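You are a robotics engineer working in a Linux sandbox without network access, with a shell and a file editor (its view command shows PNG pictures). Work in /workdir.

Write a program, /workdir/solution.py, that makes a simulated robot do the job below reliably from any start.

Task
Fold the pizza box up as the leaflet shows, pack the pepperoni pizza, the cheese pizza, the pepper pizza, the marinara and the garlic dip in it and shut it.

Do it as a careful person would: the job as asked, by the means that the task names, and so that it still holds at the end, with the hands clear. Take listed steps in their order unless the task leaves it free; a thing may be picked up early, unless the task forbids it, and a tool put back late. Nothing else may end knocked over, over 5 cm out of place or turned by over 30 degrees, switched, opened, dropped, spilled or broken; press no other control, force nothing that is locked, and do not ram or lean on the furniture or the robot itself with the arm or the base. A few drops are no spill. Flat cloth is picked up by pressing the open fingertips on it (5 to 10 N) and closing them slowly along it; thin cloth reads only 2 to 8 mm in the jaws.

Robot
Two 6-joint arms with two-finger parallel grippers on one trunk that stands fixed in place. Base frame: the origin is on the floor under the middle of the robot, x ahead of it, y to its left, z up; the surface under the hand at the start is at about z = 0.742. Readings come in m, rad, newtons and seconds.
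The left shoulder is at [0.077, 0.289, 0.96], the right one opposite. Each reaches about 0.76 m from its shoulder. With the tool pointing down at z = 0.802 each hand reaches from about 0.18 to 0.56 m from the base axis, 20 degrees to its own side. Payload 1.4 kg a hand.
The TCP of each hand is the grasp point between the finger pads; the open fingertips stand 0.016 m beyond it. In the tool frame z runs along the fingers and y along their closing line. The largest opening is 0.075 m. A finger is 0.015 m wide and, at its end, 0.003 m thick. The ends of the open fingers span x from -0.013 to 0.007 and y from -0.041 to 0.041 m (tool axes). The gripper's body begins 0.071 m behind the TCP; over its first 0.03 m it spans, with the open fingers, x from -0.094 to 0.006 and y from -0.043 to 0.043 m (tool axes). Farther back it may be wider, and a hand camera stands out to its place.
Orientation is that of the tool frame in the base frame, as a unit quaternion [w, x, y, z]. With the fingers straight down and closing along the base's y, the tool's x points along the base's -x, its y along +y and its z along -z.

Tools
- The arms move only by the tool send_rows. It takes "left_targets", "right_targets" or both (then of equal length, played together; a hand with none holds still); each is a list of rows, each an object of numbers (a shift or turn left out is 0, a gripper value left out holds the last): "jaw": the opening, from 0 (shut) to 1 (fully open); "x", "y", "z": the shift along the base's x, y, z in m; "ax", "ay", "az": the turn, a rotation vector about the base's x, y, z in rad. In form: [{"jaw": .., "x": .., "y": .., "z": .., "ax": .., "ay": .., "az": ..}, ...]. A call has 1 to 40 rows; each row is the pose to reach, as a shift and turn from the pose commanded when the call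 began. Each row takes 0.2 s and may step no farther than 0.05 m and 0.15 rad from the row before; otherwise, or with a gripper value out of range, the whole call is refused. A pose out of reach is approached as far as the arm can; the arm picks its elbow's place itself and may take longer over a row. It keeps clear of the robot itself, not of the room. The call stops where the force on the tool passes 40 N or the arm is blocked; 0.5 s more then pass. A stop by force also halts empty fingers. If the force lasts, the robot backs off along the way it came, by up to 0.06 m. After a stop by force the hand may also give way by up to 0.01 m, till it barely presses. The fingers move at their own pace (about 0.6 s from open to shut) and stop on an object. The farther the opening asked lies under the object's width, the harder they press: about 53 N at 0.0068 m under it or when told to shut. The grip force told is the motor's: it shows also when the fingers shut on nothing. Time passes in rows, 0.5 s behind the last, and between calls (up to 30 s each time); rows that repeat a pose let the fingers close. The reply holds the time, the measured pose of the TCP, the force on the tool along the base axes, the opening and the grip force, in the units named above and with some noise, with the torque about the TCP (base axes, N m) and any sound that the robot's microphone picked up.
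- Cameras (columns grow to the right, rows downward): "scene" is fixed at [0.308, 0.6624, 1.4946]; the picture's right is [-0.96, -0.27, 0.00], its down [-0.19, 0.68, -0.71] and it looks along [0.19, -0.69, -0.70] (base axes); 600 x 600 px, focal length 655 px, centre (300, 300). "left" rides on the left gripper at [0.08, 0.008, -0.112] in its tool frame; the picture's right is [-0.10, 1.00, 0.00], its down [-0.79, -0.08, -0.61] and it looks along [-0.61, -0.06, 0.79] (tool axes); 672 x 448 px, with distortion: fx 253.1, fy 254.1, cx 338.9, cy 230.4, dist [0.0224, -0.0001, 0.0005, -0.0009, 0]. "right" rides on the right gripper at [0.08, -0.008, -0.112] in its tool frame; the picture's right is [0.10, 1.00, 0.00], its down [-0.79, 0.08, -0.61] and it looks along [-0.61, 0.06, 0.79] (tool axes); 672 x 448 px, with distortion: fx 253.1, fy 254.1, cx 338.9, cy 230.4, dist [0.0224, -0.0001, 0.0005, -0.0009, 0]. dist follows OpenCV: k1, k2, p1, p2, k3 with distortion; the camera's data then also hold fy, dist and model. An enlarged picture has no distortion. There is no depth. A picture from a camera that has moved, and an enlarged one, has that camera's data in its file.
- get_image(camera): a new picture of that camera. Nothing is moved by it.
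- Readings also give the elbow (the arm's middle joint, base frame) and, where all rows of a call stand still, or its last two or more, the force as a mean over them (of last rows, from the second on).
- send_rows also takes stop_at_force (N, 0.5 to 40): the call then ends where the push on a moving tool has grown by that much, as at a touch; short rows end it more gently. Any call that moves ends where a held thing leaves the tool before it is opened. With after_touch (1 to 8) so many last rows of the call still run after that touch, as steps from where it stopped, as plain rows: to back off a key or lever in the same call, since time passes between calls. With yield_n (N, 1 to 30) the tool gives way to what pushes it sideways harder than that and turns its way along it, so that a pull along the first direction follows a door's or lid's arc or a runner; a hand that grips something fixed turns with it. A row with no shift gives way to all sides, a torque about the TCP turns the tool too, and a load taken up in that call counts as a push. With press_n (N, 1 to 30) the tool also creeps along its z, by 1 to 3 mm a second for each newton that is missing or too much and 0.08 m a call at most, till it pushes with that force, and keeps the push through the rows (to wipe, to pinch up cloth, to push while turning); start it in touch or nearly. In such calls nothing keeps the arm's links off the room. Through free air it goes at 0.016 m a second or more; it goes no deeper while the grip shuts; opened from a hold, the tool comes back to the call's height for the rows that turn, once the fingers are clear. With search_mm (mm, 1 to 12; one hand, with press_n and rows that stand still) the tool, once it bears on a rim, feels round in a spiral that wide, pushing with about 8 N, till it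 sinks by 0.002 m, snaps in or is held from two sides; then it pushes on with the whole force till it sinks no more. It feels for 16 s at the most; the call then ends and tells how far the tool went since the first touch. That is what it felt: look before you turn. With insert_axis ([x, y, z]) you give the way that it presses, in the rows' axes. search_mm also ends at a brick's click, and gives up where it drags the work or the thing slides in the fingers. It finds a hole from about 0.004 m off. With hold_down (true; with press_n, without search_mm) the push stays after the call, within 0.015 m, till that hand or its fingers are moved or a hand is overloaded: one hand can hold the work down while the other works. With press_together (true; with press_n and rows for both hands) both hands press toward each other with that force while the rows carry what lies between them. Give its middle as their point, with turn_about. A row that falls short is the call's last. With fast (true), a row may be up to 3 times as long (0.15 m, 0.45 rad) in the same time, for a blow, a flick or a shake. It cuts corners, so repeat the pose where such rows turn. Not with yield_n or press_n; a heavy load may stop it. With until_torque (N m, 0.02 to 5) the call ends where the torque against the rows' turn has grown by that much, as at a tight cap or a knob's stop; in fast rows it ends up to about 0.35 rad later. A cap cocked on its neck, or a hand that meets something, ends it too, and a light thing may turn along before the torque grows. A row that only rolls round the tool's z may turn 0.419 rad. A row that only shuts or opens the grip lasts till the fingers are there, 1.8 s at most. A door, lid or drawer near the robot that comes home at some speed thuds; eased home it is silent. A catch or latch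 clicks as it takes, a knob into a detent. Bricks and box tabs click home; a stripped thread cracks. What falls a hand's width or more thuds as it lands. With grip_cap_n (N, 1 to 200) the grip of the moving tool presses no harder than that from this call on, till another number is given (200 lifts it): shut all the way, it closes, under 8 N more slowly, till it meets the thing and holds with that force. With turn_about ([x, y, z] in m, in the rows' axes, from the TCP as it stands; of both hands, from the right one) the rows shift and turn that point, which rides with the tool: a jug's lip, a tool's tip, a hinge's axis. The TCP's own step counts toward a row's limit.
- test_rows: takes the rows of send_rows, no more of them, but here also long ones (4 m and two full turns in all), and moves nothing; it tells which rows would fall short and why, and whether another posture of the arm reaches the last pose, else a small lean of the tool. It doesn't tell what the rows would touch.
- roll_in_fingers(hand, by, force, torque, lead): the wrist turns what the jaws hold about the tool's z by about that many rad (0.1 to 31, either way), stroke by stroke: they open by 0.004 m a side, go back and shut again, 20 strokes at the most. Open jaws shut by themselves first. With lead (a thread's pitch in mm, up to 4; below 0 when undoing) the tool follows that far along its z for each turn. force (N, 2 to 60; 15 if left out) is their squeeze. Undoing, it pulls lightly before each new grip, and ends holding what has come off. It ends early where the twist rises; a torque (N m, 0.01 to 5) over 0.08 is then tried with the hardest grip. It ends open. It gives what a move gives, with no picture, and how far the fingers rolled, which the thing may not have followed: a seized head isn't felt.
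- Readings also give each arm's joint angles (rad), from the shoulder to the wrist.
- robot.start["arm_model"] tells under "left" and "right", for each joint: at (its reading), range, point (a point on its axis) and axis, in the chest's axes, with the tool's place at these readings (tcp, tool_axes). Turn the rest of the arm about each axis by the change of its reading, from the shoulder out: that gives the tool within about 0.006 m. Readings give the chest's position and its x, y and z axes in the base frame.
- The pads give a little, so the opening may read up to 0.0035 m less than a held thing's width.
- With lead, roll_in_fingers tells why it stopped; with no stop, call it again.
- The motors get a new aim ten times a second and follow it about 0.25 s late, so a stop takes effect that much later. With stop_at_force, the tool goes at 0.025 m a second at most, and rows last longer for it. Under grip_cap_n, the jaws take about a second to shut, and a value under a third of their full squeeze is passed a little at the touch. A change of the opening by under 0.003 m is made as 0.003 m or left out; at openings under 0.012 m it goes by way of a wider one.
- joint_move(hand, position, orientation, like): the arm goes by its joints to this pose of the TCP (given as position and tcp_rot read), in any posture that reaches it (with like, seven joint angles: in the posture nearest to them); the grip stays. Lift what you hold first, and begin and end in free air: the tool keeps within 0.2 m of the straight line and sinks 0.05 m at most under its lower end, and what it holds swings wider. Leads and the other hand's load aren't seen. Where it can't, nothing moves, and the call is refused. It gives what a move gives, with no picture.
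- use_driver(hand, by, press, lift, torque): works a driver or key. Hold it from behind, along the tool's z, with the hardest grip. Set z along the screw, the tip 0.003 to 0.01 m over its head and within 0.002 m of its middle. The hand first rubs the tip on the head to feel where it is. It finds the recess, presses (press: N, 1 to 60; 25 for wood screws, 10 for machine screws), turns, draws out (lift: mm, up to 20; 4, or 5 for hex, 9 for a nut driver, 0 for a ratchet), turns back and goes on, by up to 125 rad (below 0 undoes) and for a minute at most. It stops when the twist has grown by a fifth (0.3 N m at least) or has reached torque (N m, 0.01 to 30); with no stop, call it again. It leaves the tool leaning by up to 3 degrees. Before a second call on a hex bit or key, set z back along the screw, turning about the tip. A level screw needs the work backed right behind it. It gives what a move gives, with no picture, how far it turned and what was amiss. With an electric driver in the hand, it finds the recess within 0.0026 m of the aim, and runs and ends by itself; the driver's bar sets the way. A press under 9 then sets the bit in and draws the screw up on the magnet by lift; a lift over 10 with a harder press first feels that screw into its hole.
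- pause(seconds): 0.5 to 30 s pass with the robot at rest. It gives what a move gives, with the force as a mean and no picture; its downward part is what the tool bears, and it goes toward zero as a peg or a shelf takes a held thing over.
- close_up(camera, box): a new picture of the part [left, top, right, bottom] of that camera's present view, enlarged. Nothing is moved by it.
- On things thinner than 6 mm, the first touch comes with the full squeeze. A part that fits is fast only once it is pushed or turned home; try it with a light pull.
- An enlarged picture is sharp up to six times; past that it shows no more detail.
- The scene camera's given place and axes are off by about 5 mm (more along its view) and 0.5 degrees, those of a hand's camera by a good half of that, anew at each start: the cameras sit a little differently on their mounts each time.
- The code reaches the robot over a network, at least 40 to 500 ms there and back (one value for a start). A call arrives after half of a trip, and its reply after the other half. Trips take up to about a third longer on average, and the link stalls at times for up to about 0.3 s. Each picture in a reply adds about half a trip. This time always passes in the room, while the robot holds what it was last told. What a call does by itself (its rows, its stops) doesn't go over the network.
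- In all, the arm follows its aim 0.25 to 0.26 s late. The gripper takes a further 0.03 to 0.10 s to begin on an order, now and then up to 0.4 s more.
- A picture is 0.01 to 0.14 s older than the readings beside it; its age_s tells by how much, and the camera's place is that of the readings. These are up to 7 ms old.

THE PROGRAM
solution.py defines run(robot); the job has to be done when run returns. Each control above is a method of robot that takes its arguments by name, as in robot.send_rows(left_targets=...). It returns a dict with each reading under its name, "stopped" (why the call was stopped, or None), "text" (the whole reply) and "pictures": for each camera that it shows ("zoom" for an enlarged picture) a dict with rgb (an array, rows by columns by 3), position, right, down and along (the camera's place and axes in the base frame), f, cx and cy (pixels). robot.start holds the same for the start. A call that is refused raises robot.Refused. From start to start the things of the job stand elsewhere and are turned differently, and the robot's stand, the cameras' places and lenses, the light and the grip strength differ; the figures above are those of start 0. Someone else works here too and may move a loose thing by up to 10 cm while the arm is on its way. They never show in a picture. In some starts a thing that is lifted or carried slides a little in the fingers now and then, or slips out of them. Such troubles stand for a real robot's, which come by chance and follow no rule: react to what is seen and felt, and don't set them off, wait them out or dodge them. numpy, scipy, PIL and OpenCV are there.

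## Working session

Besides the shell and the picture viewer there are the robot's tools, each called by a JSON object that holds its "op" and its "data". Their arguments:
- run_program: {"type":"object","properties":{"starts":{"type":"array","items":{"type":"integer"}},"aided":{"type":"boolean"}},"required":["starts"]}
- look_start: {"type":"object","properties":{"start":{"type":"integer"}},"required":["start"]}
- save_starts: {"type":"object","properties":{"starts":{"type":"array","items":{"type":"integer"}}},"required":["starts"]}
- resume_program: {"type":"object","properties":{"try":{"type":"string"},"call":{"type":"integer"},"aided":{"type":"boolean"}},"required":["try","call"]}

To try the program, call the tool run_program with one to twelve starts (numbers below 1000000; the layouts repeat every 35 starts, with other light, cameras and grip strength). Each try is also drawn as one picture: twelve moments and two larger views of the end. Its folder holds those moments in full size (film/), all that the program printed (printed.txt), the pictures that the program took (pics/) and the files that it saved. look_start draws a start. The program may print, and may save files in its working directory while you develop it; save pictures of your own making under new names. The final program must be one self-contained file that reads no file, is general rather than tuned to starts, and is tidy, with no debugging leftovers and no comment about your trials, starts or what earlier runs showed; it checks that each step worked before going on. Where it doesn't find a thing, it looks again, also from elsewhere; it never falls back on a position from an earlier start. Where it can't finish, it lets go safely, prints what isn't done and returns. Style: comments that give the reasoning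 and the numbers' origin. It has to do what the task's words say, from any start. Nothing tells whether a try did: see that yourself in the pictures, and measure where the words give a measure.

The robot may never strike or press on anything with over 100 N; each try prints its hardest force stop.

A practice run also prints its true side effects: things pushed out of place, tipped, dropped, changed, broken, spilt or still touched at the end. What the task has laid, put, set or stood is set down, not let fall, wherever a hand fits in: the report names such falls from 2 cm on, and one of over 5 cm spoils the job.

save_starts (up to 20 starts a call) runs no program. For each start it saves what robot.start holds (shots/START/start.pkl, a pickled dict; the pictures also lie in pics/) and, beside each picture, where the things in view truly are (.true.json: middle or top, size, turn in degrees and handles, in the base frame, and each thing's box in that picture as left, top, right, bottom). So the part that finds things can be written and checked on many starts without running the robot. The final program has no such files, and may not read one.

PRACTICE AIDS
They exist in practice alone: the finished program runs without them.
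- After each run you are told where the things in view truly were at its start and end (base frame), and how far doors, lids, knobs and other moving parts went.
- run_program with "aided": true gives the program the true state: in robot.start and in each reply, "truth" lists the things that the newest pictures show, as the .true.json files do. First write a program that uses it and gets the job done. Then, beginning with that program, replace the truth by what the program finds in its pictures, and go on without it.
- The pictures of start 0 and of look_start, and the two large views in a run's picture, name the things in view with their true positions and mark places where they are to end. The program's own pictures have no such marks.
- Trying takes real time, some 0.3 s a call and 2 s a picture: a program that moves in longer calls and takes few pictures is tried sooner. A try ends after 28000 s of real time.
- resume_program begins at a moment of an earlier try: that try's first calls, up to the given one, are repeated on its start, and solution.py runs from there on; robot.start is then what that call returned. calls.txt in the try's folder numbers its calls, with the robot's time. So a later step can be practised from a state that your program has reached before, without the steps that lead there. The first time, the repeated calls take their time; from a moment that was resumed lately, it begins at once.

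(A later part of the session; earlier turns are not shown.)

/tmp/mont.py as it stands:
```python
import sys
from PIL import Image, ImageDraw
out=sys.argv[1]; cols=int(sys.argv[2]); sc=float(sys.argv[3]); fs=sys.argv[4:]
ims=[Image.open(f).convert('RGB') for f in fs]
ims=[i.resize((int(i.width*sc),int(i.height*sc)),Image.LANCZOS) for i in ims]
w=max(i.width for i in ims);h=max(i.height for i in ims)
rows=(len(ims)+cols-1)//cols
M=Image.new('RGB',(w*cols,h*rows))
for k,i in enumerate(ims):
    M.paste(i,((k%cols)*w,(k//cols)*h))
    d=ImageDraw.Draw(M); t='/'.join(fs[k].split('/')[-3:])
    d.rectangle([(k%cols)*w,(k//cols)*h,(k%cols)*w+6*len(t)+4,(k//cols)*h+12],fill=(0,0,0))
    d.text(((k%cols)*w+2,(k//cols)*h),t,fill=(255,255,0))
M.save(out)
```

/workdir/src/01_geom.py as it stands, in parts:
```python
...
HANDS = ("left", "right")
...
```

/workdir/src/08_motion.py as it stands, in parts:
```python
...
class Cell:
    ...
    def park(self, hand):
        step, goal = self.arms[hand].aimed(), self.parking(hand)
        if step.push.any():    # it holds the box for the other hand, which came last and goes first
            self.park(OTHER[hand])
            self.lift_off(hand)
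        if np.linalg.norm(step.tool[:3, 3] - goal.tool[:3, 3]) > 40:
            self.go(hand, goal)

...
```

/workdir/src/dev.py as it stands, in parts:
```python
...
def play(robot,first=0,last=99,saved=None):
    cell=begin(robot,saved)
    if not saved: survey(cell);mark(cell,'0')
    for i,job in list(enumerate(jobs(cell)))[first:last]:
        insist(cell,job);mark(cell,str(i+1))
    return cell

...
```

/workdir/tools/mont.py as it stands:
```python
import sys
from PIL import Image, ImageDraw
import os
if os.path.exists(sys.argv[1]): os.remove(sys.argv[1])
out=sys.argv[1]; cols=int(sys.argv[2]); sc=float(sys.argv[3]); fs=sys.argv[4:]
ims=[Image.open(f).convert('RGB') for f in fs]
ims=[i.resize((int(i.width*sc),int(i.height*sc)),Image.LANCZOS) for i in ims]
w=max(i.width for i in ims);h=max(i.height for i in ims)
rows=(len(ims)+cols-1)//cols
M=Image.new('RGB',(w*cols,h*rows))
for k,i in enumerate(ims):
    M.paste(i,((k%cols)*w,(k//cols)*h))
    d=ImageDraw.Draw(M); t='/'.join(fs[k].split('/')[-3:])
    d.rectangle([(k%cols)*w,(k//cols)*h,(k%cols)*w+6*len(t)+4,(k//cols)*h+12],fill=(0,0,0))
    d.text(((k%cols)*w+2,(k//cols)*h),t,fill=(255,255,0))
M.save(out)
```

```bash
cd /workdir && cat src/08_motion.py
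```

```text
# ---------------------------------------------------------------------------------------------
# Moving. The joints are springs with friction, so the command has to lead the wanted path by
# the friction's dead band, and a push is made by leading it farther still.
# ---------------------------------------------------------------------------------------------

OPEN = 75.0
DOWN = np.diag([-1.0, 1.0, -1.0])    # fingers down, closing along y, camera toward the robot
DEAD_BAND = np.radians([0.26, 0.62, 0.56, 0.37, 0.3, 0.41])    # lag of each joint in free moves
STIFFNESS = np.array([80.0, 80, 80, 10, 10, 10])               # N m per rad
LONGEST_LEAD = np.radians(21)    # a joint that lags by 30 degrees counts as blocked
OTHER = {"left": "right", "right": "left"}
# Spots of the blank where one hand may pin it to the table while the other one works.
ON_BASE = mirrored([(-25, 35), (5, 30), (20, 35), (30, 35), (28, 18)])
ANYWHERE = mirrored([(-150, 70), (-105, 75), (0, 30), (105, 70), (170, 105), (235, 105)])

# One pose on a path: the tool's true pose, the opening, the fingertips' push (N) and twist (N m),
# whether the jaws squeeze what holds them that far apart, the crease angles that differ by then,
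# and the corners of what is carried, in the tool frame.
NO_PUSH = np.zeros(6)
Step = namedtuple("Step", "tool gap push squeeze folds load", defaults=[NO_PUSH, False, {}, np.zeros((0, 3))])


def fingers_at(frame, point, rotation=np.eye(3), gap=0.0, push=(0, 0, 0), **more):
    """The step that has the middle of the fingertips at a point of a frame, turned from straight down."""
    return Step(frame @ pose(point, rotation @ DOWN) @ pose(-TIP), gap, np.r_[frame[:3, :3] @ push, 0, 0, 0], **more)


def leaning(bearing, lean):
    """The turn that swings the fingertips from straight down toward a bearing."""
    return rz(bearing) @ ry(-lean) @ rz(-bearing)


def drawn_back(step, distance):
    return step._replace(tool=step.tool @ pose((0, 0, -distance)), push=NO_PUSH)


def raised(step, height):
    return step._replace(tool=pose((0, 0, height)) @ step.tool, push=NO_PUSH)


def bearing_on(step, point, force):
    """The step with a push and twist that amount to this force at a point of what is held."""
    return step._replace(push=np.r_[force, np.cross(point - apply(step.tool, TIP), force) / 1000])


def blend(first, last, share):
    return last._replace(tool=between(first.tool, last.tool, share), gap=first.gap + share * (last.gap - first.gap),
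                         push=first.push + share * (last.push - first.push))


def rows_between(first, last, speed):
    """How many rows of 0.2 s it takes; a radian counts as 200 mm and a newton as 2 mm."""
    way = max(np.linalg.norm(last.tool[:3, 3] - first.tool[:3, 3]), abs(last.gap - first.gap) / 2,
              200 * np.linalg.norm(rotvec(last.tool[:3, :3] @ first.tool[:3, :3].T)),
              2 * np.linalg.norm(last.push - first.push))
    return max(1, int(np.ceil(way / min(0.2 * speed, 28))))


def lead_for(chain, joints, push):
    """By how much the joints have to be commanded ahead to push so."""
    tool, points, axes = chain.forward(joints)
    lead = (np.cross(axes, apply(tool, TIP) - points) @ push[:3] / 1000 + axes @ push[3:]) / STIFFNESS
    return lead / max(1, np.abs(lead).max() / LONGEST_LEAD)


class Trouble(Exception):
    """A step of the job didn't work."""


class Arm:
    """Turns paths of the true tool into the rows of one hand."""

    def __init__(self, hand, belief):
        self.hand, self.belief, self.chain = hand, belief, belief.chains[hand]
        self.step = Step(belief.tool(hand), belief.gap(hand))
        self.squeeze_to = 0.0    # the opening that is ordered for the rest of the present squeeze
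        self.take_over()

    def take_over(self):
        """Go on from where the arm is."""
        self.command = read_pose(self.belief.reading, self.hand)
        self.joints = self.belief.joints(self.hand)
        self.heading = np.zeros(6)    # from -1 to 1: the way that each joint last went
        self.step = self.step._replace(tool=self.belief.tool(self.hand), push=NO_PUSH)

    def aimed(self):
        """The present step, with the tool where the newest calibration puts it."""
        return self.step._replace(tool=self.belief.tool_at(self.hand, self.joints), folds={})

    def advance(self, step):
        """The pose to command for the next step."""
        joints = self.belief.joints_for(self.hand, step.tool)
        self.heading = np.clip(self.heading + (joints - self.joints) / np.radians(0.15), -1, 1)
        self.joints, self.step = joints, step
        lead = self.heading * DEAD_BAND + lead_for(self.chain, joints, step.push)
        return self.chain.forward(self.chain.within(joints + lead))[0]

    def error(self):
        """From the joints to where they should be."""
        return self.joints - self.belief.joints(self.hand)

    def amend(self, share):
        """The robot doesn't tell its command, and changes it where a row falls short: infer it from the error."""
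        self.command = self.chain.forward(self.chain.solve(self.command) - share * self.error())[0]

    def lag(self):
        """From the fingertips to where they should be."""
        return apply(self.step.tool, TIP) - apply(self.belief.tool(self.hand), TIP)

    def push_for(self, shift):
        """The push that bends the arm by this much at the fingertips."""
        tool, points, axes = self.chain.forward(self.joints)
        levers = np.cross(axes, apply(tool, TIP) - points)
        return np.linalg.solve(levers.T / STIFFNESS @ levers / 1000 + 0.5 * np.eye(3), shift)

    def rows(self, steps):
        """The rows for these steps, and the commands from before the first to after the last."""
        origin, rows, commands = self.command, [], [self.command]
        for step in steps:
            target = self.advance(step)
            size = max(np.linalg.norm(target[:3, 3] - self.command[:3, 3]) / 49,    # a row's limits
                       np.linalg.norm(rotvec(target[:3, :3] @ self.command[:3, :3].T)) / 0.148)
            self.command = between(self.command, target, 1 / max(size, 1))
            self.squeeze_to *= step.squeeze
            values = np.r_[(self.command[:3, 3] - origin[:3, 3]) / 1000, rotvec(self.command[:3, :3] @ origin[:3, :3].T),
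                           np.clip((self.squeeze_to if step.squeeze else step.gap) / OPEN, 0, 1)]
            rows.append(dict(zip(("x", "y", "z", "ax", "ay", "az", "jaw"), values.tolist())))
            commands.append(self.command)
        return rows, commands


class Planner:
    """Rates the paths of one hand by the room that they leave."""

    # The robot refuses to bring a hand nearer to its trunk than this.
    TRUNK = staticmethod(distance_to([(np.eye(4), block((-200, -450, 0), (168, 450, 868)))]
                                     + [(pose((60, y, 0)), block((-85, -85, 0), (85, 85, 1020))) for y in (300, -300)]))

    def __init__(self, cell, hand, touching=(), other_joints=(None,)):
        self.belief, self.hand, self.chain = cell.belief, hand, cell.belief.chains[hand]
        self.other = distance_to([part for joints in other_joints for part in self.belief.arm_solids(OTHER[hand], joints)])
        self.clutter = distance_to(cell.clutter(any(name in FOOD for name in touching)))
        self.things = cell.tall_things() + [(place, solid(FOOD[name].corners)) for name, place in cell.food.items() if name not in touching]
        self.things += [(self.belief.box, block((-200, -200, 0), (300, 200, 215)))] * cell.lost    # its lid may stand anywhere
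        self.apart = np.array([name not in touching for name in PANELS])
        self.boxes, self.postures = {}, {}

    def joints(self, step):
        key = step.tool.tobytes()
        if key not in self.postures:
            self.postures[key] = self.belief.joints_for(self.hand, step.tool)
        return self.postures[key]

    def card(self, folds):
        """The distance to the panels and other things that are not to be touched, and the points of the panels' edges."""
        key = tuple((name, np.asarray(value).tobytes()) for name, value in folds.items())
        if key not in self.boxes:
            solids = itertools.compress(zip(self.belief.panels(folds).values(), PANEL_SOLIDS), self.apart)
            self.boxes[key] = distance_to([*solids, *self.things]), self.belief.edges(folds)[self.apart[EDGE_PANEL]]
        return self.boxes[key]

    def cost(self, step, wanted=5.0):
        """0 where there is room on all sides; it grows with the square of what is lacking."""
        joints = self.joints(step)
        local = hand_points(step.gap)
        points = apply(step.tool, local)
        _, _, elbow, wrist, motor, _ = self.chain.forward(joints)[1]
        links = np.r_[np.linspace(elbow, wrist, 6), [motor]]
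        robot = min(self.TRUNK(points), self.TRUNK(links) - 45, self.other(points) - 15, self.other(links) - 60)
        if np.linalg.norm(step.push) > 8:    # the robot goes by the commanded pose
            commanded = self.chain.forward(joints + lead_for(self.chain, joints, step.push))[0]
            robot = min(robot, max(self.TRUNK(apply(commanded, local)), 0.5))
        to_panels, edges = self.card(step.folds)
        card = min(to_panels(np.r_[points, apply(step.tool, step.load)]), to_panels(links) - 38, distance_to(hand_solids(step.tool, step.gap))(edges))
        table = points[local[:, 2] < -10, 2].min() - self.belief["box"][2]
        shortfalls = (wanted - card, wanted - table, (15 - robot) / 5, 3 * (2 - robot), (wanted - self.clutter(points)) / 4)
        return np.sum(np.maximum(shortfalls, 0) ** 2)

    def rating(self, dislike, make, wanted, gather):
        """Ever sharper lower bounds of a path's cost: the joints' room comes first, as it is quickly told."""
        steps, room, worst = sum(make(), []), np.inf, 0
        for step in (steps[0], *steps[:0:-1]):
            room = min(room, self.chain.room(self.joints(step)))
            cost = dislike + max(8 - room, 0) ** 2 / 4 if room > 1.5 else np.inf
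            yield cost
        for step in steps:
            worst = gather((worst, self.cost(step, wanted)))
            yield cost + worst

    def best(self, options, wanted=5.0, gather=max, limit=np.inf):
        """Of (dislike, function that makes a path's parts), the least sum of dislike and cost, and that function."""
        queue = sorted((dislike, number, make, self.rating(dislike, make, wanted, gather))
                       for number, (dislike, make) in enumerate(options))
        while queue and queue[0][0] < limit:
            bound, number, make, rating = heapq.heappop(queue)
            higher = next((cost for cost in rating if cost > bound), None)
            if higher is None:
                return bound, make
            heapq.heappush(queue, (higher, number, make, rating))
        return np.inf, None


def nearer_hand(point):
    return "left" if point[1] > -40 else "right"


def just(*parts):
    """The function that makes a path of these parts."""
    return lambda: parts


class Cell:
    """The robot with what it knows of the table."""

    TABLE_GUESS = 742.0    # from the task; the true height is found by the cameras
    TOO_TIGHT = 100.0      # the cost of a path that cuts 5 mm into the card

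    def __init__(self, robot):
        self.robot = robot
        self.belief = Belief(robot.start, {hand: Chain(robot.start, hand) for hand in HANDS})
        self.belief.state[self.belief.part["box"][:3]] = 380, 0, self.TABLE_GUESS    # the middle of the arms' reach
        self.arms = {hand: Arm(hand, self.belief) for hand in HANDS}
        self.scene = View("scene", robot.start["pictures"]["scene"])
        self.clicks, self.last_moved, self.lost = 0, None, False
        self.lane = None    # the blank's first pose: the strip of table along it is known to be clear
        self.farthest = None    # the greatest x and y at which food has been seen
        self.loose, self.packed = {}, {}    # where food last lay outside the box, and where it lies in the box's frame

    def clutter(self, among_food):
        """Beside the lane lie other things, none taller than the box's walls."""
        sides = ((165, -5 if among_food else 30), (-655, 50))
        return [(self.lane, block((-300, y, -50), (500, y + 500, height))) for y, height in sides]

    def tall_things(self):
        """The leaflet may stand right behind the food, leaning back, and other things to the left of it."""
        if self.farthest is None:
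            return []
        corner = pose((*self.farthest, self.belief["box"][2]))
        return [(corner @ pose((55, 0, 0), ry(20)), block((0, -150, -20), (300, 400, 350))),
                *((corner, block((-600, left, -20), (100, 500, height))) for left, height in ((55, 38), (145, 75)))]

    @property
    def food(self):
        return {**self.loose, **{name: self.belief.box @ place for name, place in self.packed.items()}}

    def put_food(self, name, place):
        inside = inverse(self.belief.box) @ place
        if np.all(np.abs(inside[:3, 3]) < (HALF_X, HALF_Y, 30)):
            self.packed[name] = inside
        else:
            self.loose[name] = place
            self.packed.pop(name, None)
            self.farthest = place[:2, 3] if self.farthest is None else np.maximum(self.farthest, place[:2, 3] - 4)

    def call(self, control, **arguments):
        reply = self.belief.reading = getattr(self.robot, control)(**arguments)
        self.clicks += " ".join(re.findall(r"heard:.*", reply["text"])).count("click")
        return reply

    def move(self, hand, steps, speed=120, rest=0, **options):
        """Take a hand through a list of steps at about this speed (mm/s), then rest so many rows."""
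        arm, fine, self.last_moved = self.arms[hand], [], hand
        for first, last in zip([arm.aimed(), *steps], steps):
            count = rows_between(first, last, speed)
            fine += [blend(first, last, (row + 1) / count) for row in range(count)]
        fine += fine[-1:] * rest
        if min(arm.chain.room(self.belief.joints_for(hand, step.tool)) for step in fine) < -3:
            raise Trouble(f"a path is out of the {hand} arm's reach")
        while fine:
            rows, commands = arm.rows(fine[:40])
            reply = self.call("send_rows", **{hand + "_targets": rows}, **options)
            done = len(rows)
            barred = re.search(r"row (\d+): the arm would meet.*?short by ([\d.]+) m", reply["text"])
            if reply["stopped"]:
                arm.take_over()
                row = re.search(r"row (\d+)", reply["stopped"])
                # Card that turns between the jaws lets them close, which the robot takes for a loss.
                if not (row and "left the tool" in reply["stopped"]):
                    raise Trouble(reply["stopped"])
                done = max(1, int(row[1]))
            elif barred:    # the robot keeps clear of itself, and ends the call there
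                done = int(barred[1])
                way = np.linalg.norm((commands[done] - commands[done - 1])[:3, 3])
                arm.command = between(commands[done], commands[done - 1], min(1000 * float(barred[2]) / max(way, 1), 1))
            elif f"row {done}:" in reply["text"]:
                arm.amend(1)
            fine = fine[done:]

    def settle(self, hand, steps, speed=60):
        """Go to each of these steps in free air as exactly as the joints' friction allows."""
        arm = self.arms[hand]
        for step in steps:
            self.move(hand, [step], speed, rest=1)
            for _ in range(4):
                askew = rotvec(step.tool[:3, :3] @ self.belief.tool(hand)[:3, :3].T)
                if np.linalg.norm(arm.lag()) < 2.5 and np.linalg.norm(askew) < np.radians(0.7):
                    break
                arm.amend(0.6)
                self.move(hand, [step], rest=1)

    def work(self, hand, steps, stride=6, most=12, **options):
        """Go through steps against an unknown resistance, adding the push that the lag calls for."""
        arm, extra = self.arms[hand], np.zeros(6)
        for first, last in zip([arm.aimed(), *steps], steps):
            count = int(np.ceil(np.linalg.norm(last.tool[:3, 3] - first.tool[:3, 3]) / stride + 0.1))
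            for row in range(count):
                step = blend(first, last, (row + 1) / count)
                for _ in range(3):
                    self.move(hand, [step._replace(push=step.push + extra)], speed=50, **options)
                    extra[:3] += 0.7 * arm.push_for(arm.lag())
                    extra *= most / max(np.linalg.norm(extra), most)
                    if np.linalg.norm(arm.lag()) < 4:
                        break
            show(self,hand,f'work {arm.step.push[:3]}')    # DEV

    def go(self, hand, goal):
        """Take a hand through free air, along its joints, leaning the arm back as far as is needed."""
        arm, belief = self.arms[hand], self.belief
        first, last = (arm.chain.within(joints, 0.03, 27) for joints in (arm.joints, belief.joints_for(hand, goal.tool)))

        def way(lift, spread):
            swerve = np.radians([-spread, -lift, 0, 0, 0, 0])
            corners = [first, first + swerve * (0, 1, 1, 1, 1, 1), (first + last) / 2 + swerve,
                       last + swerve * (0, 1, 1, 1, 1, 1), last]
            path = [joints for a, b in zip(corners, corners[1:])
                    for joints in np.linspace(a, b, 1 + int(np.ceil(np.linalg.norm((b - a) * (2, 2, 2, 1, 1, 1)) / 0.1)))[1:]]
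            return [[goal._replace(tool=belief.tool_at(hand, joints), folds={}) for joints in [first, *path]]]

        options = [(0.1 * (lift + spread), partial(way, lift, spread)) for lift in (0, 6, 12, 20, 30, 42) for spread in (0, 20)]
        _, make = Planner(self, hand).best(options, wanted=15, gather=sum)
        if make is None:
            raise Trouble(f"the {hand} arm finds no way")
        self.move(hand, make()[0][-4:0:-3][::-1] + [goal], rest=1)
        arm.amend(1 if np.abs(arm.error()).max() > np.radians(1) else 0.3)

    def parking(self, hand):
        side = 1 if hand == "left" else -1
        return fingers_at(np.eye(4), (330, side * 380, self.TABLE_GUESS + 170), ry(-15), gap=40)

    def lift_off(self, hand):
        step = self.arms[hand].aimed()
        self.move(hand, [raised(step, 0), raised(step, 65)], speed=70)

    def park(self, hand):
        step, goal = self.arms[hand].aimed(), self.parking(hand)
        if step.push.any():    # it holds the box for the other hand, which came last and goes first
            self.park(OTHER[hand])
            self.lift_off(hand)
        if np.linalg.norm(step.tool[:3, 3] - goal.tool[:3, 3]) > 40:
            self.go(hand, goal)

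    def let_go(self):
        """After trouble, hands that are down at the work ease off, open up, back away and rise over the walls, the holding one last."""
        for hand in sorted(HANDS, key=lambda hand: hand != self.last_moved):
            step = Step(self.belief.tool(hand), min(self.belief.gap(hand) + 25 * self.arms[hand].step.squeeze, OPEN))
            back, table = drawn_back(step, 60), self.belief["box"][2]
            if apply(step.tool, TIP)[2] < table + 120:
                with contextlib.suppress(Trouble):
                    self.move(hand, [step, back], speed=50)
                    self.move(hand, [raised(back, max(table + 80 - apply(back.tool, TIP)[2], 0))], speed=50)

    def hold_path(self, spot, bearing, lean, heading, work):
        """Shut fingers pin this spot of the box to the table, while the other hand takes the steps of its work."""
        step = fingers_at(self.belief.box, spot, rz(bearing) @ ry(-lean) @ rz(heading), push=(0, 0, -20))
        height = apply(self.belief.box, spot)[2] + CARD / 2 - apply(step.tool, hand_points(0))[:, 2].min()
        step = step._replace(tool=raised(step, height).tool)
        return [raised(step, 65)], [raised(step, 0), step], [step._replace(folds=other.folds) for other in work]

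    def choose_hold(self, hand, spots, parts, limit):
        """The cost and the best way to pin the box down, clear of the other hand's path."""
        belief, work = self.belief, [step for part in parts for step in part[::-4]]
        frames = panel_poses(belief.angles)
        level = [name for name, frame in frames.items()
                 if np.abs(apply(frame, [(x, y, 0) for x, y in PANELS[name][3]])[:, 2]).max() < 6]
        spots = [apply(frames[name], (*spot, 0)) for spot in spots for name in level if outside(name, np.array(spot)) < 0]
        options = [(lean / 20, partial(self.hold_path, spot, bearing, lean, heading, work)) for spot, bearing, lean, heading
                   in itertools.product(spots, range(-150, 151, 30), (15, 30, 45, 58), range(-180, 180, 45))]
        planner = Planner(self, hand, level, [belief.joints_for(OTHER[hand], step.tool) for step in work])
        return planner.best(options, 10, limit=limit)

    def choose(self, options, touching=(), hands=HANDS, held=(), limit=TOO_TIGHT):
        """The cost, hand and path that are best, the other hand being parked or holding the box down.

        The options are in one list for both hands or in a list for each.
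        """
        best = np.inf, None, None, None
        for hand in hands:
            parked = self.belief.joints_for(OTHER[hand], self.parking(OTHER[hand]).tool)
            cost, make = Planner(self, hand, touching, [parked]).best(options[hand] if hand in options else options, limit=limit)
            more, hold = self.choose_hold(OTHER[hand], held, make(), limit - cost) if held and make else (0, None)
            if cost + more < limit:
                limit, best = cost + more, (cost + more, hand, make, hold)
        return best

    def reach_for(self, options, touching=(), hands=HANDS, held=()):
        """Go to the start of the best path and look. Gives the hand and the function that makes the path."""
        unmoved = False
        for _ in range(4):
            cost, hand, make, hold = self.choose(options, touching, hands, held)
            if make is None:
                raise Trouble("no arm can get there")
            note('chose',hand,f'{cost:.1f}',make.func.__name__,brief(make.args[1:]),hold and hold.args[0])    # DEV
            place, other = self.belief["box"][:2], OTHER[hand]
            self.park(hand if hold else other)
            there = not hold or self.arrive(other, hold()[0][0], place, unmoved)
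            if hold and there:
                self.move(other, hold()[1], speed=50)
            if there and self.arrive(hand, make()[0][0], place, unmoved):
                return hand, make
            self.belief.box_may_slide(8)
            self.inspect(hand)
            unmoved = np.linalg.norm(self.belief["box"][:2] - place) < 8
        raise Trouble("the box doesn't stay in its place")

    def arrive(self, hand, step, place, lenient):
        """Go to a step near the box, and tell whether the box is still in its place.

        The arm's errors change with its posture, so a box that hasn't moved can seem a centimetre off.
        """
        self.go(hand, step)
        self.belief.box_may_slide(2)
        if not self.belief.see_box(self.picture(hand), 0.6):
            return lenient
        return np.linalg.norm(self.belief["box"][:2] - place) < (16 if lenient else 8)

    def check_pinch(self, hand):
        if not 1 < self.belief.gap(hand) < 9:
            raise Trouble(f"the {hand} hand has missed the card")

    def wait(self, seconds):
        while seconds > 0:
            self.call("pause", seconds=float(np.clip(seconds, 0.5, 30)))
            seconds -= 30

    def picture(self, camera):
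        return View(camera, self.robot.get_image(camera=camera)["pictures"][camera])

    def close_up(self, point, radius):
        """The scene camera's enlarged picture of a ball round a point."""
        scene = self.scene
        local = apply(inverse(scene.stated), point)
        half = min(scene.focal[0] * radius / local[2], scene.size[0] / 2)
        middle = np.clip(scene.project(local), half, scene.size - half)
        box = [int(value) for value in (*(middle - half), *(middle + half))]
        return View("scene", self.robot.close_up(camera="scene", box=box)["pictures"]["zoom"])

    def view_of(self, hand, point, distance, heading):
        """A hand camera's picture of a point, from as steeply above as the arm allows."""
        # The point is to show in the half of the picture that the gripper leaves free.
        camera, sight, options = (80, 0, -112), ry(-24)[:, 2], []
        distances = (distance, distance + 50, distance + 100) if self.lost else (distance,)
        for twist, bearing, lean, distance in itertools.product(range(-90, 91, 30), range(-180, 180, 45), (5, 18, 32, 48), distances):
            rotation = leaning(bearing, lean) @ rz(twist) @ DOWN
            step = Step(pose(point - rotation @ (distance * sight + camera), rotation), OPEN)
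            slant = np.degrees(np.arccos(-rotation[2] @ sight))
            if slant < 58:
                options.append((slant / 9.5 + abs(twist - heading) / 20, just([step])))
        _, make = Planner(self, hand).best(options, wanted=20, limit=300)
        if make is None:
            raise Trouble(f"the {hand} hand finds no place to look from")
        self.go(hand, make()[0][0])
        return self.picture(hand)

    def inspect(self, hand, views=1):
        """Look at the box from one place after another, till so many views have shown it and all its creases are known.

        From one place alone, a flap can look the same at two angles.
        """
        belief = self.belief
        for _ in range(2):
            seen = 0
            for heading in (90, 0, -60, 40):
                self.park(OTHER[hand])
                points = belief.edges({})
                if seen and belief.vague():
                    points = np.r_[points[carried_edges(*belief.vague())], [belief["box"][:3]]]
                with contextlib.suppress(Trouble):
                    view = self.view_of(hand, (points.min(0) + points.max(0)) / 2, 290, heading)
                    seen += belief.see_box(view) or not seen and find_box(belief, view)
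                self.lost = not seen
                if seen >= views and not belief.vague():
                    break
                hand = nearer_hand(belief["box"])
            if seen:
                return
            self.park(hand)
            self.lost = not find_box(belief, self.picture("scene"))
        raise Trouble("the box isn't to be found")

    def tip(self, hand, finger=0):
        """Where a fingertip is in the box's frame."""
        tip = TIP + (0, finger * self.belief.gap(hand) / 2, 0)
        return apply(inverse(self.belief.box) @ self.belief.tool(hand), tip)
```

```bash
cd /workdir && grep -n DROPPED runs/095_start124/log.txt; grep "food " runs/095_start124/log.txt; python3 tools/mont.py /tmp/m.jpg 3 0.8 runs/095_start124/food_{653,655,657,676,678,680,696,698,700,713,715,717}.jpg
```

```text
  food 638l cheese1.11d(-5 -1 1) garlic1.12d(-6 -1 2) marinar1.12d(-6 -1 0) pepper1.12d(-6 -1 3)
  food 641l cheese1.05d(-7 -2 1) marinar1.12d(-7 -1 1) pepper1.10d(-6 -2 1) peppero1.03d(-8 -2 2)
  food 653l garlic1.12
  food 655l
  food 657l
  food 659l cheese1.12 peppero1.10
  food 662l cheese0.98 garlic1.12 marinar1.03 peppero1.06
  food 666l cheese1.10 marinar1.12 peppero1.06
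  food 676l garlic1.12 marinar1.12 peppero0.85
  food 678l
  food 680l
  food 682l peppero1.09
  food 688l garlic1.12 peppero1.06
  food 696l garlic1.12
  food 698l
  food 700l
  food 702l garlic1.12 marinar1.12
  food 705l marinar1.12
  food 713l cheese0.85 garlic0.99
  food 715l
  food 717l cheese0.92
  food 719l garlic1.12
```

View /tmp/m.jpg

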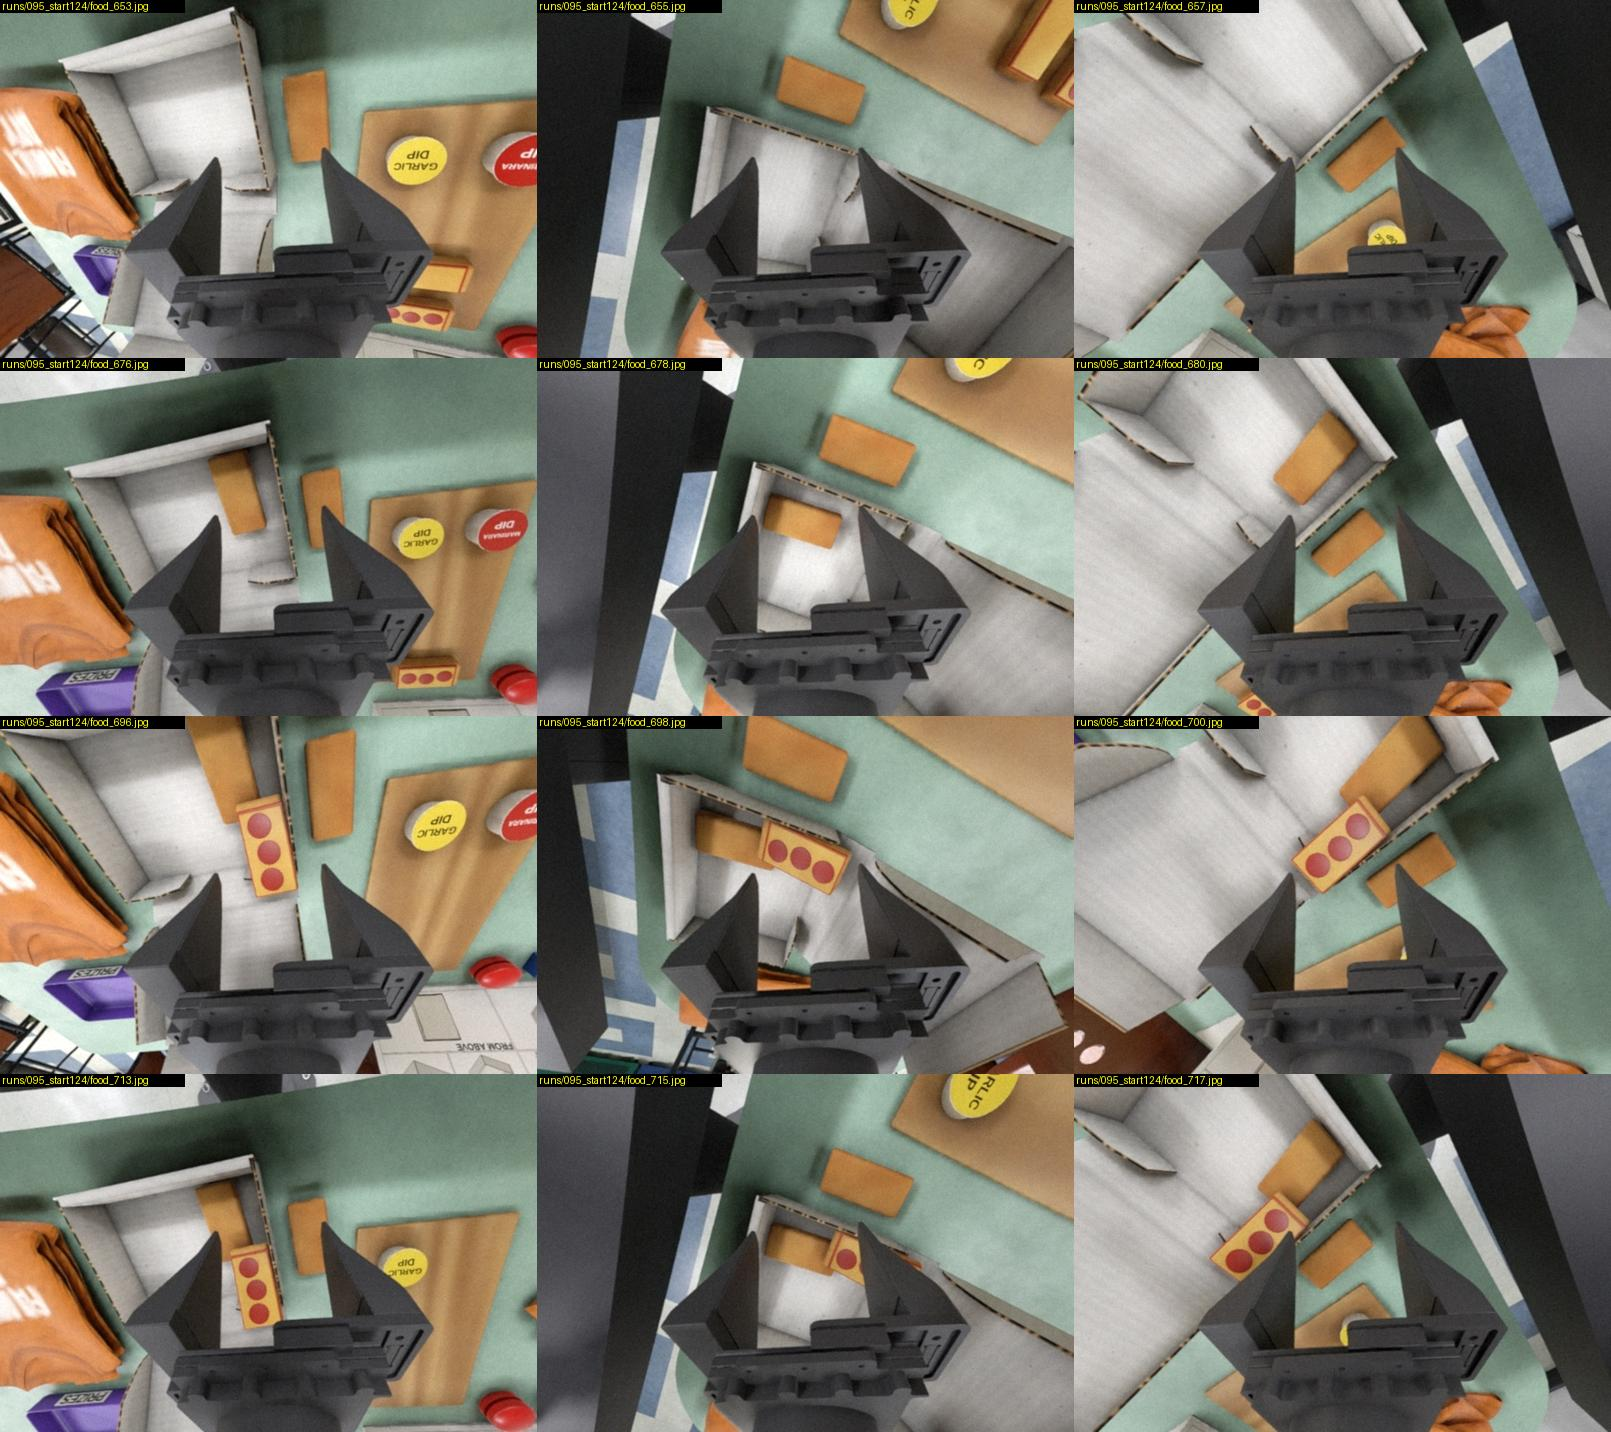

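```bash
cd /workdir && cp runs/094_start105/mark_11.pkl m.pkl && cat > exp.py <<'E'
@guarded
def run(robot):
    cell=play(robot,11,99,'/workdir/m.pkl')
    for h in HANDS: cell.park(h)
E
./mk && grep "MARK 11" runs/094_start105/log.txt
```

```text
MARK 11 call 639 t 2261.50
```

{"op": "resume_program", "data": {"try": "094_start105", "call": 639, "aided": true}}

```text
start 105: the program ran to its end; ended at 2838 s after 240 calls; force stops 1, the hardest at 40 N; side effects: none; picture: runs/096_start105/film.png
truly, at the start (base frame, m): pizza box middle [0.313, -0.191, 0.741], turned -96.0 degrees; pepperoni pizza middle [0.594, 0.025, 0.757], turned -93.0 degrees; pizza box inside top [0.315, -0.191, 0.743], turned -96.0 degrees; cheese pizza middle [0.521, 0.03, 0.757], turned -91.0 degrees; pepper pizza middle [0.447, 0.034, 0.757], turned -94.0 degrees; marinara middle [0.377, 0.079, 0.758], turned -94.0 degrees; garlic dip middle [0.372, -0.001, 0.758], turned -94.0 degrees; pizza box back wall middle [0.414, -0.201, 0.741], turned to -0.0 degrees (shut 90.0, open 0.0); pizza box right side middle [0.302, -0.306, 0.741], turned to 0.0 degrees (shut 90.0, open 0.0); pizza box left side middle [0.325, -0.075, 0.741], turned to 0.0 degrees (shut 90.0, open 0.0); pizza box front wall middle [0.213, -0.18, 0.741], turned to -0.0 degrees (shut 90.0, open 0.0); pizza box right back ear middle [0.402, -0.316, 0.741], turned to 0.0 degrees (shut 90.0, open 0.0); pizza box left back ear middle [0.425, -0.085, 0.741], turned to 0.0 degrees (shut 90.0, open 0.0); pizza box wall top middle [0.185, -0.177, 0.741], turned to -0.0 degrees (shut 90.0, open 0.0); pizza box lid middle [0.51, -0.211, 0.741], turned to 0.0 degrees (shut 90.0, open 0.0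); pizza box right front ear middle [0.2, -0.296, 0.741], turned to -0.0 degrees (shut 90.0, open 0.0)
truly, at the end (base frame, m): pizza box middle [0.353, -0.191, 0.741], turned -78.0 degrees; pizza box inside top [0.354, -0.191, 0.743], turned -78.0 degrees; folded orange t-shirt middle [0.339, -0.475, 0.771], turned -94.0 degrees; pizza box right side middle [0.371, -0.28, 0.766], turned to 90.3 degrees (shut 90.0, open 0.0); pizza box right lid wing middle [0.375, -0.275, 0.77], turned to 92.0 degrees (shut 90.0, open 0.0); folded orange t-shirt middle [0.336, -0.483, 0.75], turned -97.0 degrees; orange t-shirt middle [0.44, 0.286, 0.766], its own corners (two of the hem, then the upper outer ends) [[0.457, 0.229, 0.745], [0.414, 0.259, 0.741], [0.474, 0.292, 0.741], [0.295, 0.299, 0.747]], the middle of its top edge [0.406, 0.329, 0.741], 20% lying open; pizza box wall top middle [0.281, -0.206, 0.79], turned to 87.9 degrees (shut 90.0, open 0.0); pizza box lid middle [0.36, -0.189, 0.789], turned to 93.5 degrees (shut 90.0, open 0.0); pizza box lid flap middle [0.289, -0.204, 0.768], turned to 86.2 degrees (shut 90.0, open 0.0); pizza box inner wall middle [0.284, -0.205, 0.766], turned to 91.3 degrees (shut 90.0, open 0.0); pizza box front wall middle [0.277, -0.207, 0.766], turned to 89.4 degrees (shut 90.0, open 0.0); pizza box back wall middle [0.429, -0.175, 0.766], turned to 87.5 degrees (shut 90.0, open 0.0); prize tray middle [0.557, -0.489, 0.755], turned -96.0 degrees; pizza box left lid wing middle [0.339, -0.106, 0.77], turned to 93.0 degrees (shut 90.0, open 0.0); pizza box left side middle [0.334, -0.101, 0.766], turned to 89.4 degrees (shut 90.0, open 0.0)
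truly, parts that move: pizza box back wall turns from 90 (shut) to 0 (open) degrees: -0 at the start, -2.3 to 90.5 on the way, 87.5 at the end; pizza box right side turns from 90 (shut) to 0 (open) degrees: 0 at the start, 0 to 151.8 on the way, 90.3 at the end; pizza box left side turns from 90 (shut) to 0 (open) degrees: 0 at the start, 0 to 154.1 on the way, 89.4 at the end; pizza box front wall turns from 90 (shut) to 0 (open) degrees: -0 at the start, -4.2 to 90.7 on the way, 89.4 at the end; pizza box right back ear turns from 90 (shut) to 0 (open) degrees: 0 at the start, -43.5 to 154.7 on the way, 89.5 at the end; pizza box left back ear turns from 90 (shut) to 0 (open) degrees: 0 at the start, -51.9 to 146.1 on the way, 89.4 at the end; pizza box wall top turns from 90 (shut) to 0 (open) degrees: -0 at the start, -0.3 to 89.9 on the way, 87.9 at the end; pizza box lid turns from 90 (shut) to 0 (open) degrees: 0 at the start, -0.4 to 93.5 on the way, 93.5 at the end
Trouble when trying to pack the pepper pizza: the right hand has come down on something
```

```bash
cd /workdir && grep -v "^  look" runs/096_start105/log.txt | cut -c1-210 | head -90
```

```text
  food 641l cheese1.10 garlic1.12 marinar1.12d(-1 -0 -4) pepper1.12 peppero1.05
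chose right 0.0 pack_path (180 15 0 0) None
  food 646r cheese1.11d(-4 -1 4) garlic1.12 pepper0.92d(-3 -2 4) peppero1.07d(-5 -1 4)
chose right 11.8 pack_path (180 25 0 6) None
  food 650r cheese1.11d(-4 -2 4) garlic1.12 marinar1.12d(-5 3 0) pepper1.09d(-3 -3 4) peppero1.00d(-5 -2 4)
#656 around r tip [107.7 261.7  25. ] err [1.8 1.6 8.1] rot [ 0.5 -0.5 -0.1] F [-0.3 -1.2  0.5] gap 61.7/0.0 T back=42 lfe=90
TROUBLE pack the pepper pizza the right hand has come down on something
JOB pack the pepper pizza #0 -> -inf
  food 666l cheese1.01d(-4 -3 5) garlic1.00 marinar0.95 pepper1.12 peppero1.03
chose left 35.7 rake_path (180 45 (-0 9 100)) None
  food 669l cheese1.09 pepper1.12
  food 673l cheese1.11 garlic0.95 marinar0.94 pepper1.00 peppero1.05d(-4 -4 4)
chose right 31.8 pack_path (180 15 0 6) None
  food 677r cheese1.03d(-4 -0 4) garlic1.12 pepper1.10d(-3 -1 4) peppero1.07d(-5 -1 5)
#680 around r tip [111.1 234.8  18.1] err [0.8 1.9 2.4] rot [ 0.6 -0.1  0.1] F [0.1 0.3 0.9] gap 62.2/0.1 
#681 held r tip [118.1 235.   18.1] err [1.8 1.6 2.4] rot [ 0.5 -0.2 -0.2] F [-1.   1.1 -0.3] gap 37.2/3.4 
#687 down r tip [ 29.5 -50.6   8.9] err [-0.7  3.4  3.1] rot [ 0.6 -0.2  0.1] F [-1.6  0.7  5.1] gap 37.2/3.9 T rbe=90
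  food 691r cheese1.01d(-4 -8 4) garlic1.12d(-2 -4 1) pepper1.12@(28 -49 2)y180
JOB pack the pepper pizza #1 -> 6
MARK 12 call 692 t 2376.60
  food 695l cheese1.11d(-1 -4 2) peppero1.06d(-4 -3 3)
chose right 1.2 slide_path (left (35 50 -15 0 23 0) (372 -181 740)) None
#702 work [0. 0. 0.] r tip [110.4  98.8  27.3] err [-0.1  1.   0.1] rot [ 0.   0.1 -0.1] F [-1.2 -0.3 -0.4] gap 2.1/53.2 T box=(376 -179 742 y-19 t0)
chose left 3.0 pack_path (0 35 0 0) None
  food 709l cheese1.01 garlic1.06
#711 around l tip [ 68.  245.2  14.9] err [-0.1  0.6  0.8] rot [-0.1  0.  -0.2] F [-0.1 -0.4  0.9] gap 61.7/0.0 
#712 held l tip [ 66.2 244.3  12. ] err [-1.9 -0.2 -2.1] rot [-0.3  0.3 -0.4] F [0.1 0.  1. ] gap 36.7/4.7 
#720 down l tip [33.  -6.5  8.3] err [0.8 0.5 5.2] rot [-0.1 -0.1  0.2] F [-0.5  1.6  0. ] gap 36.7/4.7 T back=41 rbe=88
  food 725r cheese1.12@(27 -9 2)y0 garlic1.12d(-4 -3 1) pepper1.12@(30 -59 2)y179
JOB pack the cheese pizza #0 -> 8
MARK 13 call 726 t 2462.40
  food 729l peppero1.07d(-5 -2 4)
chose left 4.8 rake_path (90 98 (-62 0 79)) None
  food 732l peppero1.11d(-5 -1 3)
  food 738l cheese0.99d(-1 5 6) pepper0.87d(-1 4 5) peppero1.08d(-4 -0 8)
chose left 2.5 pack_path (0 35 0 0) None
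  food 742l marinar0.98d(-4 1 -2) peppero1.03
#746 around l tip [ 49.4 242.7  11.7] err [-2.9  0.2 -3.6] rot [-0.   0.3 -0.2] F [-0.3 -0.2 -0.4] gap 63.0/0.0 
#747 held l tip [ 49.5 242.6  11.5] err [-2.8  0.1 -3.8] rot [-0.   0.2 -0.3] F [-0.2  0.4  0.1] gap 39.5/2.0 
#755 down l tip [36.3 47.3  7.3] err [ 4.6 -1.7  5.9] rot [ 0.4 -0.6 -0.5] F [-0.3  1.   0.5] gap 39.5/1.8 T lbe=86 box=(376 -182 741 y-20 t0)
  food 760r cheese1.12 garlic1.12d(-4 -3 2) marinar1.12 pepper1.12 peppero1.12@(29 45 2)y0
JOB pack the pepperoni pizza #0 -> 5
MARK 14 call 761 t 2547.50
  food 764l cheese1.11 garlic1.12d(-4 0 4) marinar1.12 pepper1.11d(-1 3 4) peppero1.04d(0 1 4)
chose right 4.5 pack_path (40 15 0 0) None
  food 768r marinar1.11
#770 around r tip [-86.9 248.5  13.6] err [0.2 0.5 0.7] rot [ 0.1 -0.2 -0.2] F [ 0.  -0.5  0.3] gap 64.5/0.1 
#771 held r tip [-87.5 247.9  10.5] err [-0.3 -0.  -2.5] rot [-0.3 -0.3 -0.3] F [-0.1 -0.1  0.3] gap 43.7/6.7 
#775 down r tip [-39.  -41.1   3.5] err [-1.5 -1.1  2.5] rot [-0.3  0.3 -0. ] F [-3.3  0.   7.4] gap 43.7/6.4 T box=(375 -182 741 y-20 t0)
  food 779r cheese1.12 garlic1.12d(-3 -5 1) marinar1.12@(-38 -42 2)y-43 pepper1.05 peppero0.86
JOB pack the marinara #0 -> 5
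MARK 15 call 780 t 2599.30
  food 783l cheese1.12d(-0 1 5) garlic1.12d(-3 -2 4) marinar1.12 pepper1.12d(-0 2 4) peppero1.08d(0 1 5)
chose right 1.9 pack_path (40 8 0 0) None
  food 787r garlic1.12d(-4 -1 2)
#789 around r tip [-68.2 172.6  13.4] err [0.2 0.5 0.5] rot [ 0.2 -0.3 -0.4] F [-0.8  0.2  0.3] gap 64.7/0.0 
#790 held r tip [-68.6 172.1  11.2] err [-0.2  0.  -1.7] rot [-0.  -0.2 -0.4] F [ 0.7 -0.2  0.2] gap 43.9/5.9 
#796 down r tip [-39.6  39.    5.4] err [-0.9 -1.   4.3] rot [-0.1  0.1  0.2] F [-0.7  0.1  3.2] gap 43.0/49.3 
  food 800r garlic1.12@(-37 40 2)y-43 marinar1.12 pepper1.12 peppero1.11
JOB pack the garlic dip #0 -> 7
MARK 16 call 801 t 2650.70
chose right 1.2 slide_path (left (35 50 -15 0 23 0) (350 -194 741)) None
#807 work [0. 0. 0.] r tip [-25.2  81.8  28.3] err [2.7 1.3 1.1] rot [ 0.5 -0.2 -0.5] F [0.7 0.6 1.3] gap 2.1/53.0 T L=89 box=(356 -193 741 y9 t0)
  food 812r cheese1.00d(-0 -1 4) garlic1.12 marinar1.12 pepper1.12
  food 814r cheese1.02d(-0 1 4) garlic1.12 marinar1.12 peppero1.12
shut 11.56 left ['(1 49 40 1 65)', '(-1 0 33)', '(1 5 -75 22)']
#824 work [-0.5  0.4  1.5] l tip [178.2  38.8 103.5] err [-2.2 -2.3  0.6] rot [-0.4  0.4 -0.2] F [ 4.6 -2.2  0.1] gap 73.9/0.1 
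#828 work [-0.5  0.4  1.2] l tip [ 91.2  53.  157.3] err [-1.4  0.8 -2.8] rot [0.2 0.7 0.1] F [ 1.5 -1.4 -0.2] gap 73.9/0.1 T lid=4 rbe=89
#834 work [-2.   0.2  1.7] l tip [ -0.3  59.2 158.8] err [ 1.7  1.2 -0.5] rot [ 0.1 -0.7  0.3] F [1.6 0.4 0.5] gap 74.1/0.4 T lid=18 box=(353 -191 741 y11 t0)
#836 work [-1.6 -0.   0.9] l tip [-43.7  55.9 133.7] err [-0.3 -2.1  1.8] rot [-0.8 -0.  -0.3] F [ 1.9 -0.8  0.6] gap 74.1/0.7 T lid=44
  snap 837 
#843 work [-0.6  0.7  0.1] l tip [-61.4  60.3 106.2] err [-0.9  2.3 -4.7] rot [0.5 0.2 0.2] F [ 0.4 -0.3  1.2] gap 73.9/0.2 T lid=62 box=(352 -191 741 y12 t0)
  snap 844 
MARK swung call 848 t 2726.20
#850 stop r tip [96.9 36.8 -2.2] err [-1.8 -1.9 -1.2] rot [-0.8  0.6 -0. ] F [-1.  -0.7 22.3] gap 0.0/41.0 T rbe=90
#853 work [-0.6  0.2 -0.3] l tip [-36.7  57.2 102.4] err [-2.4 -0.8  0.3] rot [-0.1  0.4 -0.5] F [0.7 1.4 0. ] gap 59.2/0.2 T lip=63
#856 work [ 3.   1.  -0.6] l tip [-18.1  57.4  93.8] err [-0.5 -0.6  1.8] rot [-0.3  0.1 -0.3] F [-4.8  1.8  2.3] gap 59.6/2.1 T back=85 lbe=89 lid=68 lip=100
#859 work [ 3.5  0.5 -1.5] l tip [-25.1  57.8  68.4] err [-0.4 -0.2 -0.7] rot [-0.2  0.2 -0.4] F [-3.2 -0.4  3.6] gap 59.6/2.4 T back=86 lid=80 lip=106 box=(353 -191 741 y12 t0)
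  snap 860 
#861 work [-0.3 -0.1 -1.5] l tip [-29.8  57.   64.3] err [ 1.8 -1.  -2. ] rot [-0.5 -0.2  0.4] F [0.2 0.4 2.9] gap 72.7/0.4 T lid=81 lip=92
#863 work [-1.2  1.4 -0.7] l tip [-35.8  56.2  69.9] err [ 2.2 -1.8  0.8] rot [-0.3 -0.5  0.2] F [ 0.2 -0.1  2.4] gap 72.7/0.2 T lid=82
#867 work [-0.4  1.3  0.2] l tip [-47.1  58.5  58. ] err [ 0.5  0.5 -0.1] rot [0.3 0.1 0.2] F [-2.8  1.6  1.5] gap 72.7/0.1 T back=88 lip=86
  snap 868 
#870 pressed l tip [-46.9  58.5  58.2] err [0.8 0.5 0.1] rot [0.2 0.1 0.2] F [-1.4  0.8  0.7] gap 72.7/0.1 
  snap 873 
JOB shut the lid #0 -> 180
MARK 17 call 878 t 2831.90
```

```bash
cd /workdir && sed -n '/^78[89]\|^79[0-9]/p' runs/096_start105/calls.txt | cut -c1-260; tail -3 runs/096_start105/calls.txt | cut -c1-200; sed -n '/#789/,/#796/p' runs/096_start105/log.txt | cut -c1-200; grep -h " down " runs/09[0-6]*/log.txt | sed 's/.*gap //' | awk '{print $1}' | awk -F/ '$2>6.9' | tr '\n' ' '
```

```text
788 2624.4 s send_rows
789 2625.7 s send_rows
790 2629.9 s send_rows
791 2635.3 s send_rows
792 2635.4 s get_image
793 2636.5 s send_rows
794 2637.5 s send_rows
795 2638.5 s send_rows
796 2642.5 s send_rows
797 2644.2 s send_rows
798 2646.4 s send_rows
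799 2648.6 s send_rows
877 2830.1 s get_image
878 2831.9 s pause
879 2838.3 s send_rows
#789 around r tip [-68.2 172.6  13.4] err [0.2 0.5 0.5] rot [ 0.2 -0.3 -0.4] F [-0.8  0.2  0.3] gap 64.7/0.0 
#790 held r tip [-68.6 172.1  11.2] err [-0.2  0.  -1.7] rot [-0.  -0.2 -0.4] F [ 0.7 -0.2  0.2] gap 43.9/5.9 
  look 792_right q=0.93 E top=82(88) inner=97(91) 
#796 down r tip [-39.6  39.    5.4] err [-0.9 -1.   4.3] rot [-0.1  0.1  0.2] F [-0.7  0.1  3.2] gap 43.0/49.3 
44.1/7.2 43.2/8.1 43.9/7.2 30.6/7.2 34.9/7.0 43.8/7.4 33.9/7.6 43.0/49.4 43.4/57.4 43.7/60.0 44.2/8.1 44.2/7.0 43.5/52.8 42.8/44.5 43.2/46.9 44.0/7.4 43.4/52.0 43.7/57.8 43.3/55.6 43.2/50.9 43.6/49.8 43.4/54.0 43.4/54.1 43.6/7.6 44.0/7.2 43.2/46.9 43.4/48.6 43.0/53.9 43.9/7.6 43.9/7.1 43.3/53.3 44.1/7.4 43.2/50.5 43.0/49.3 
```

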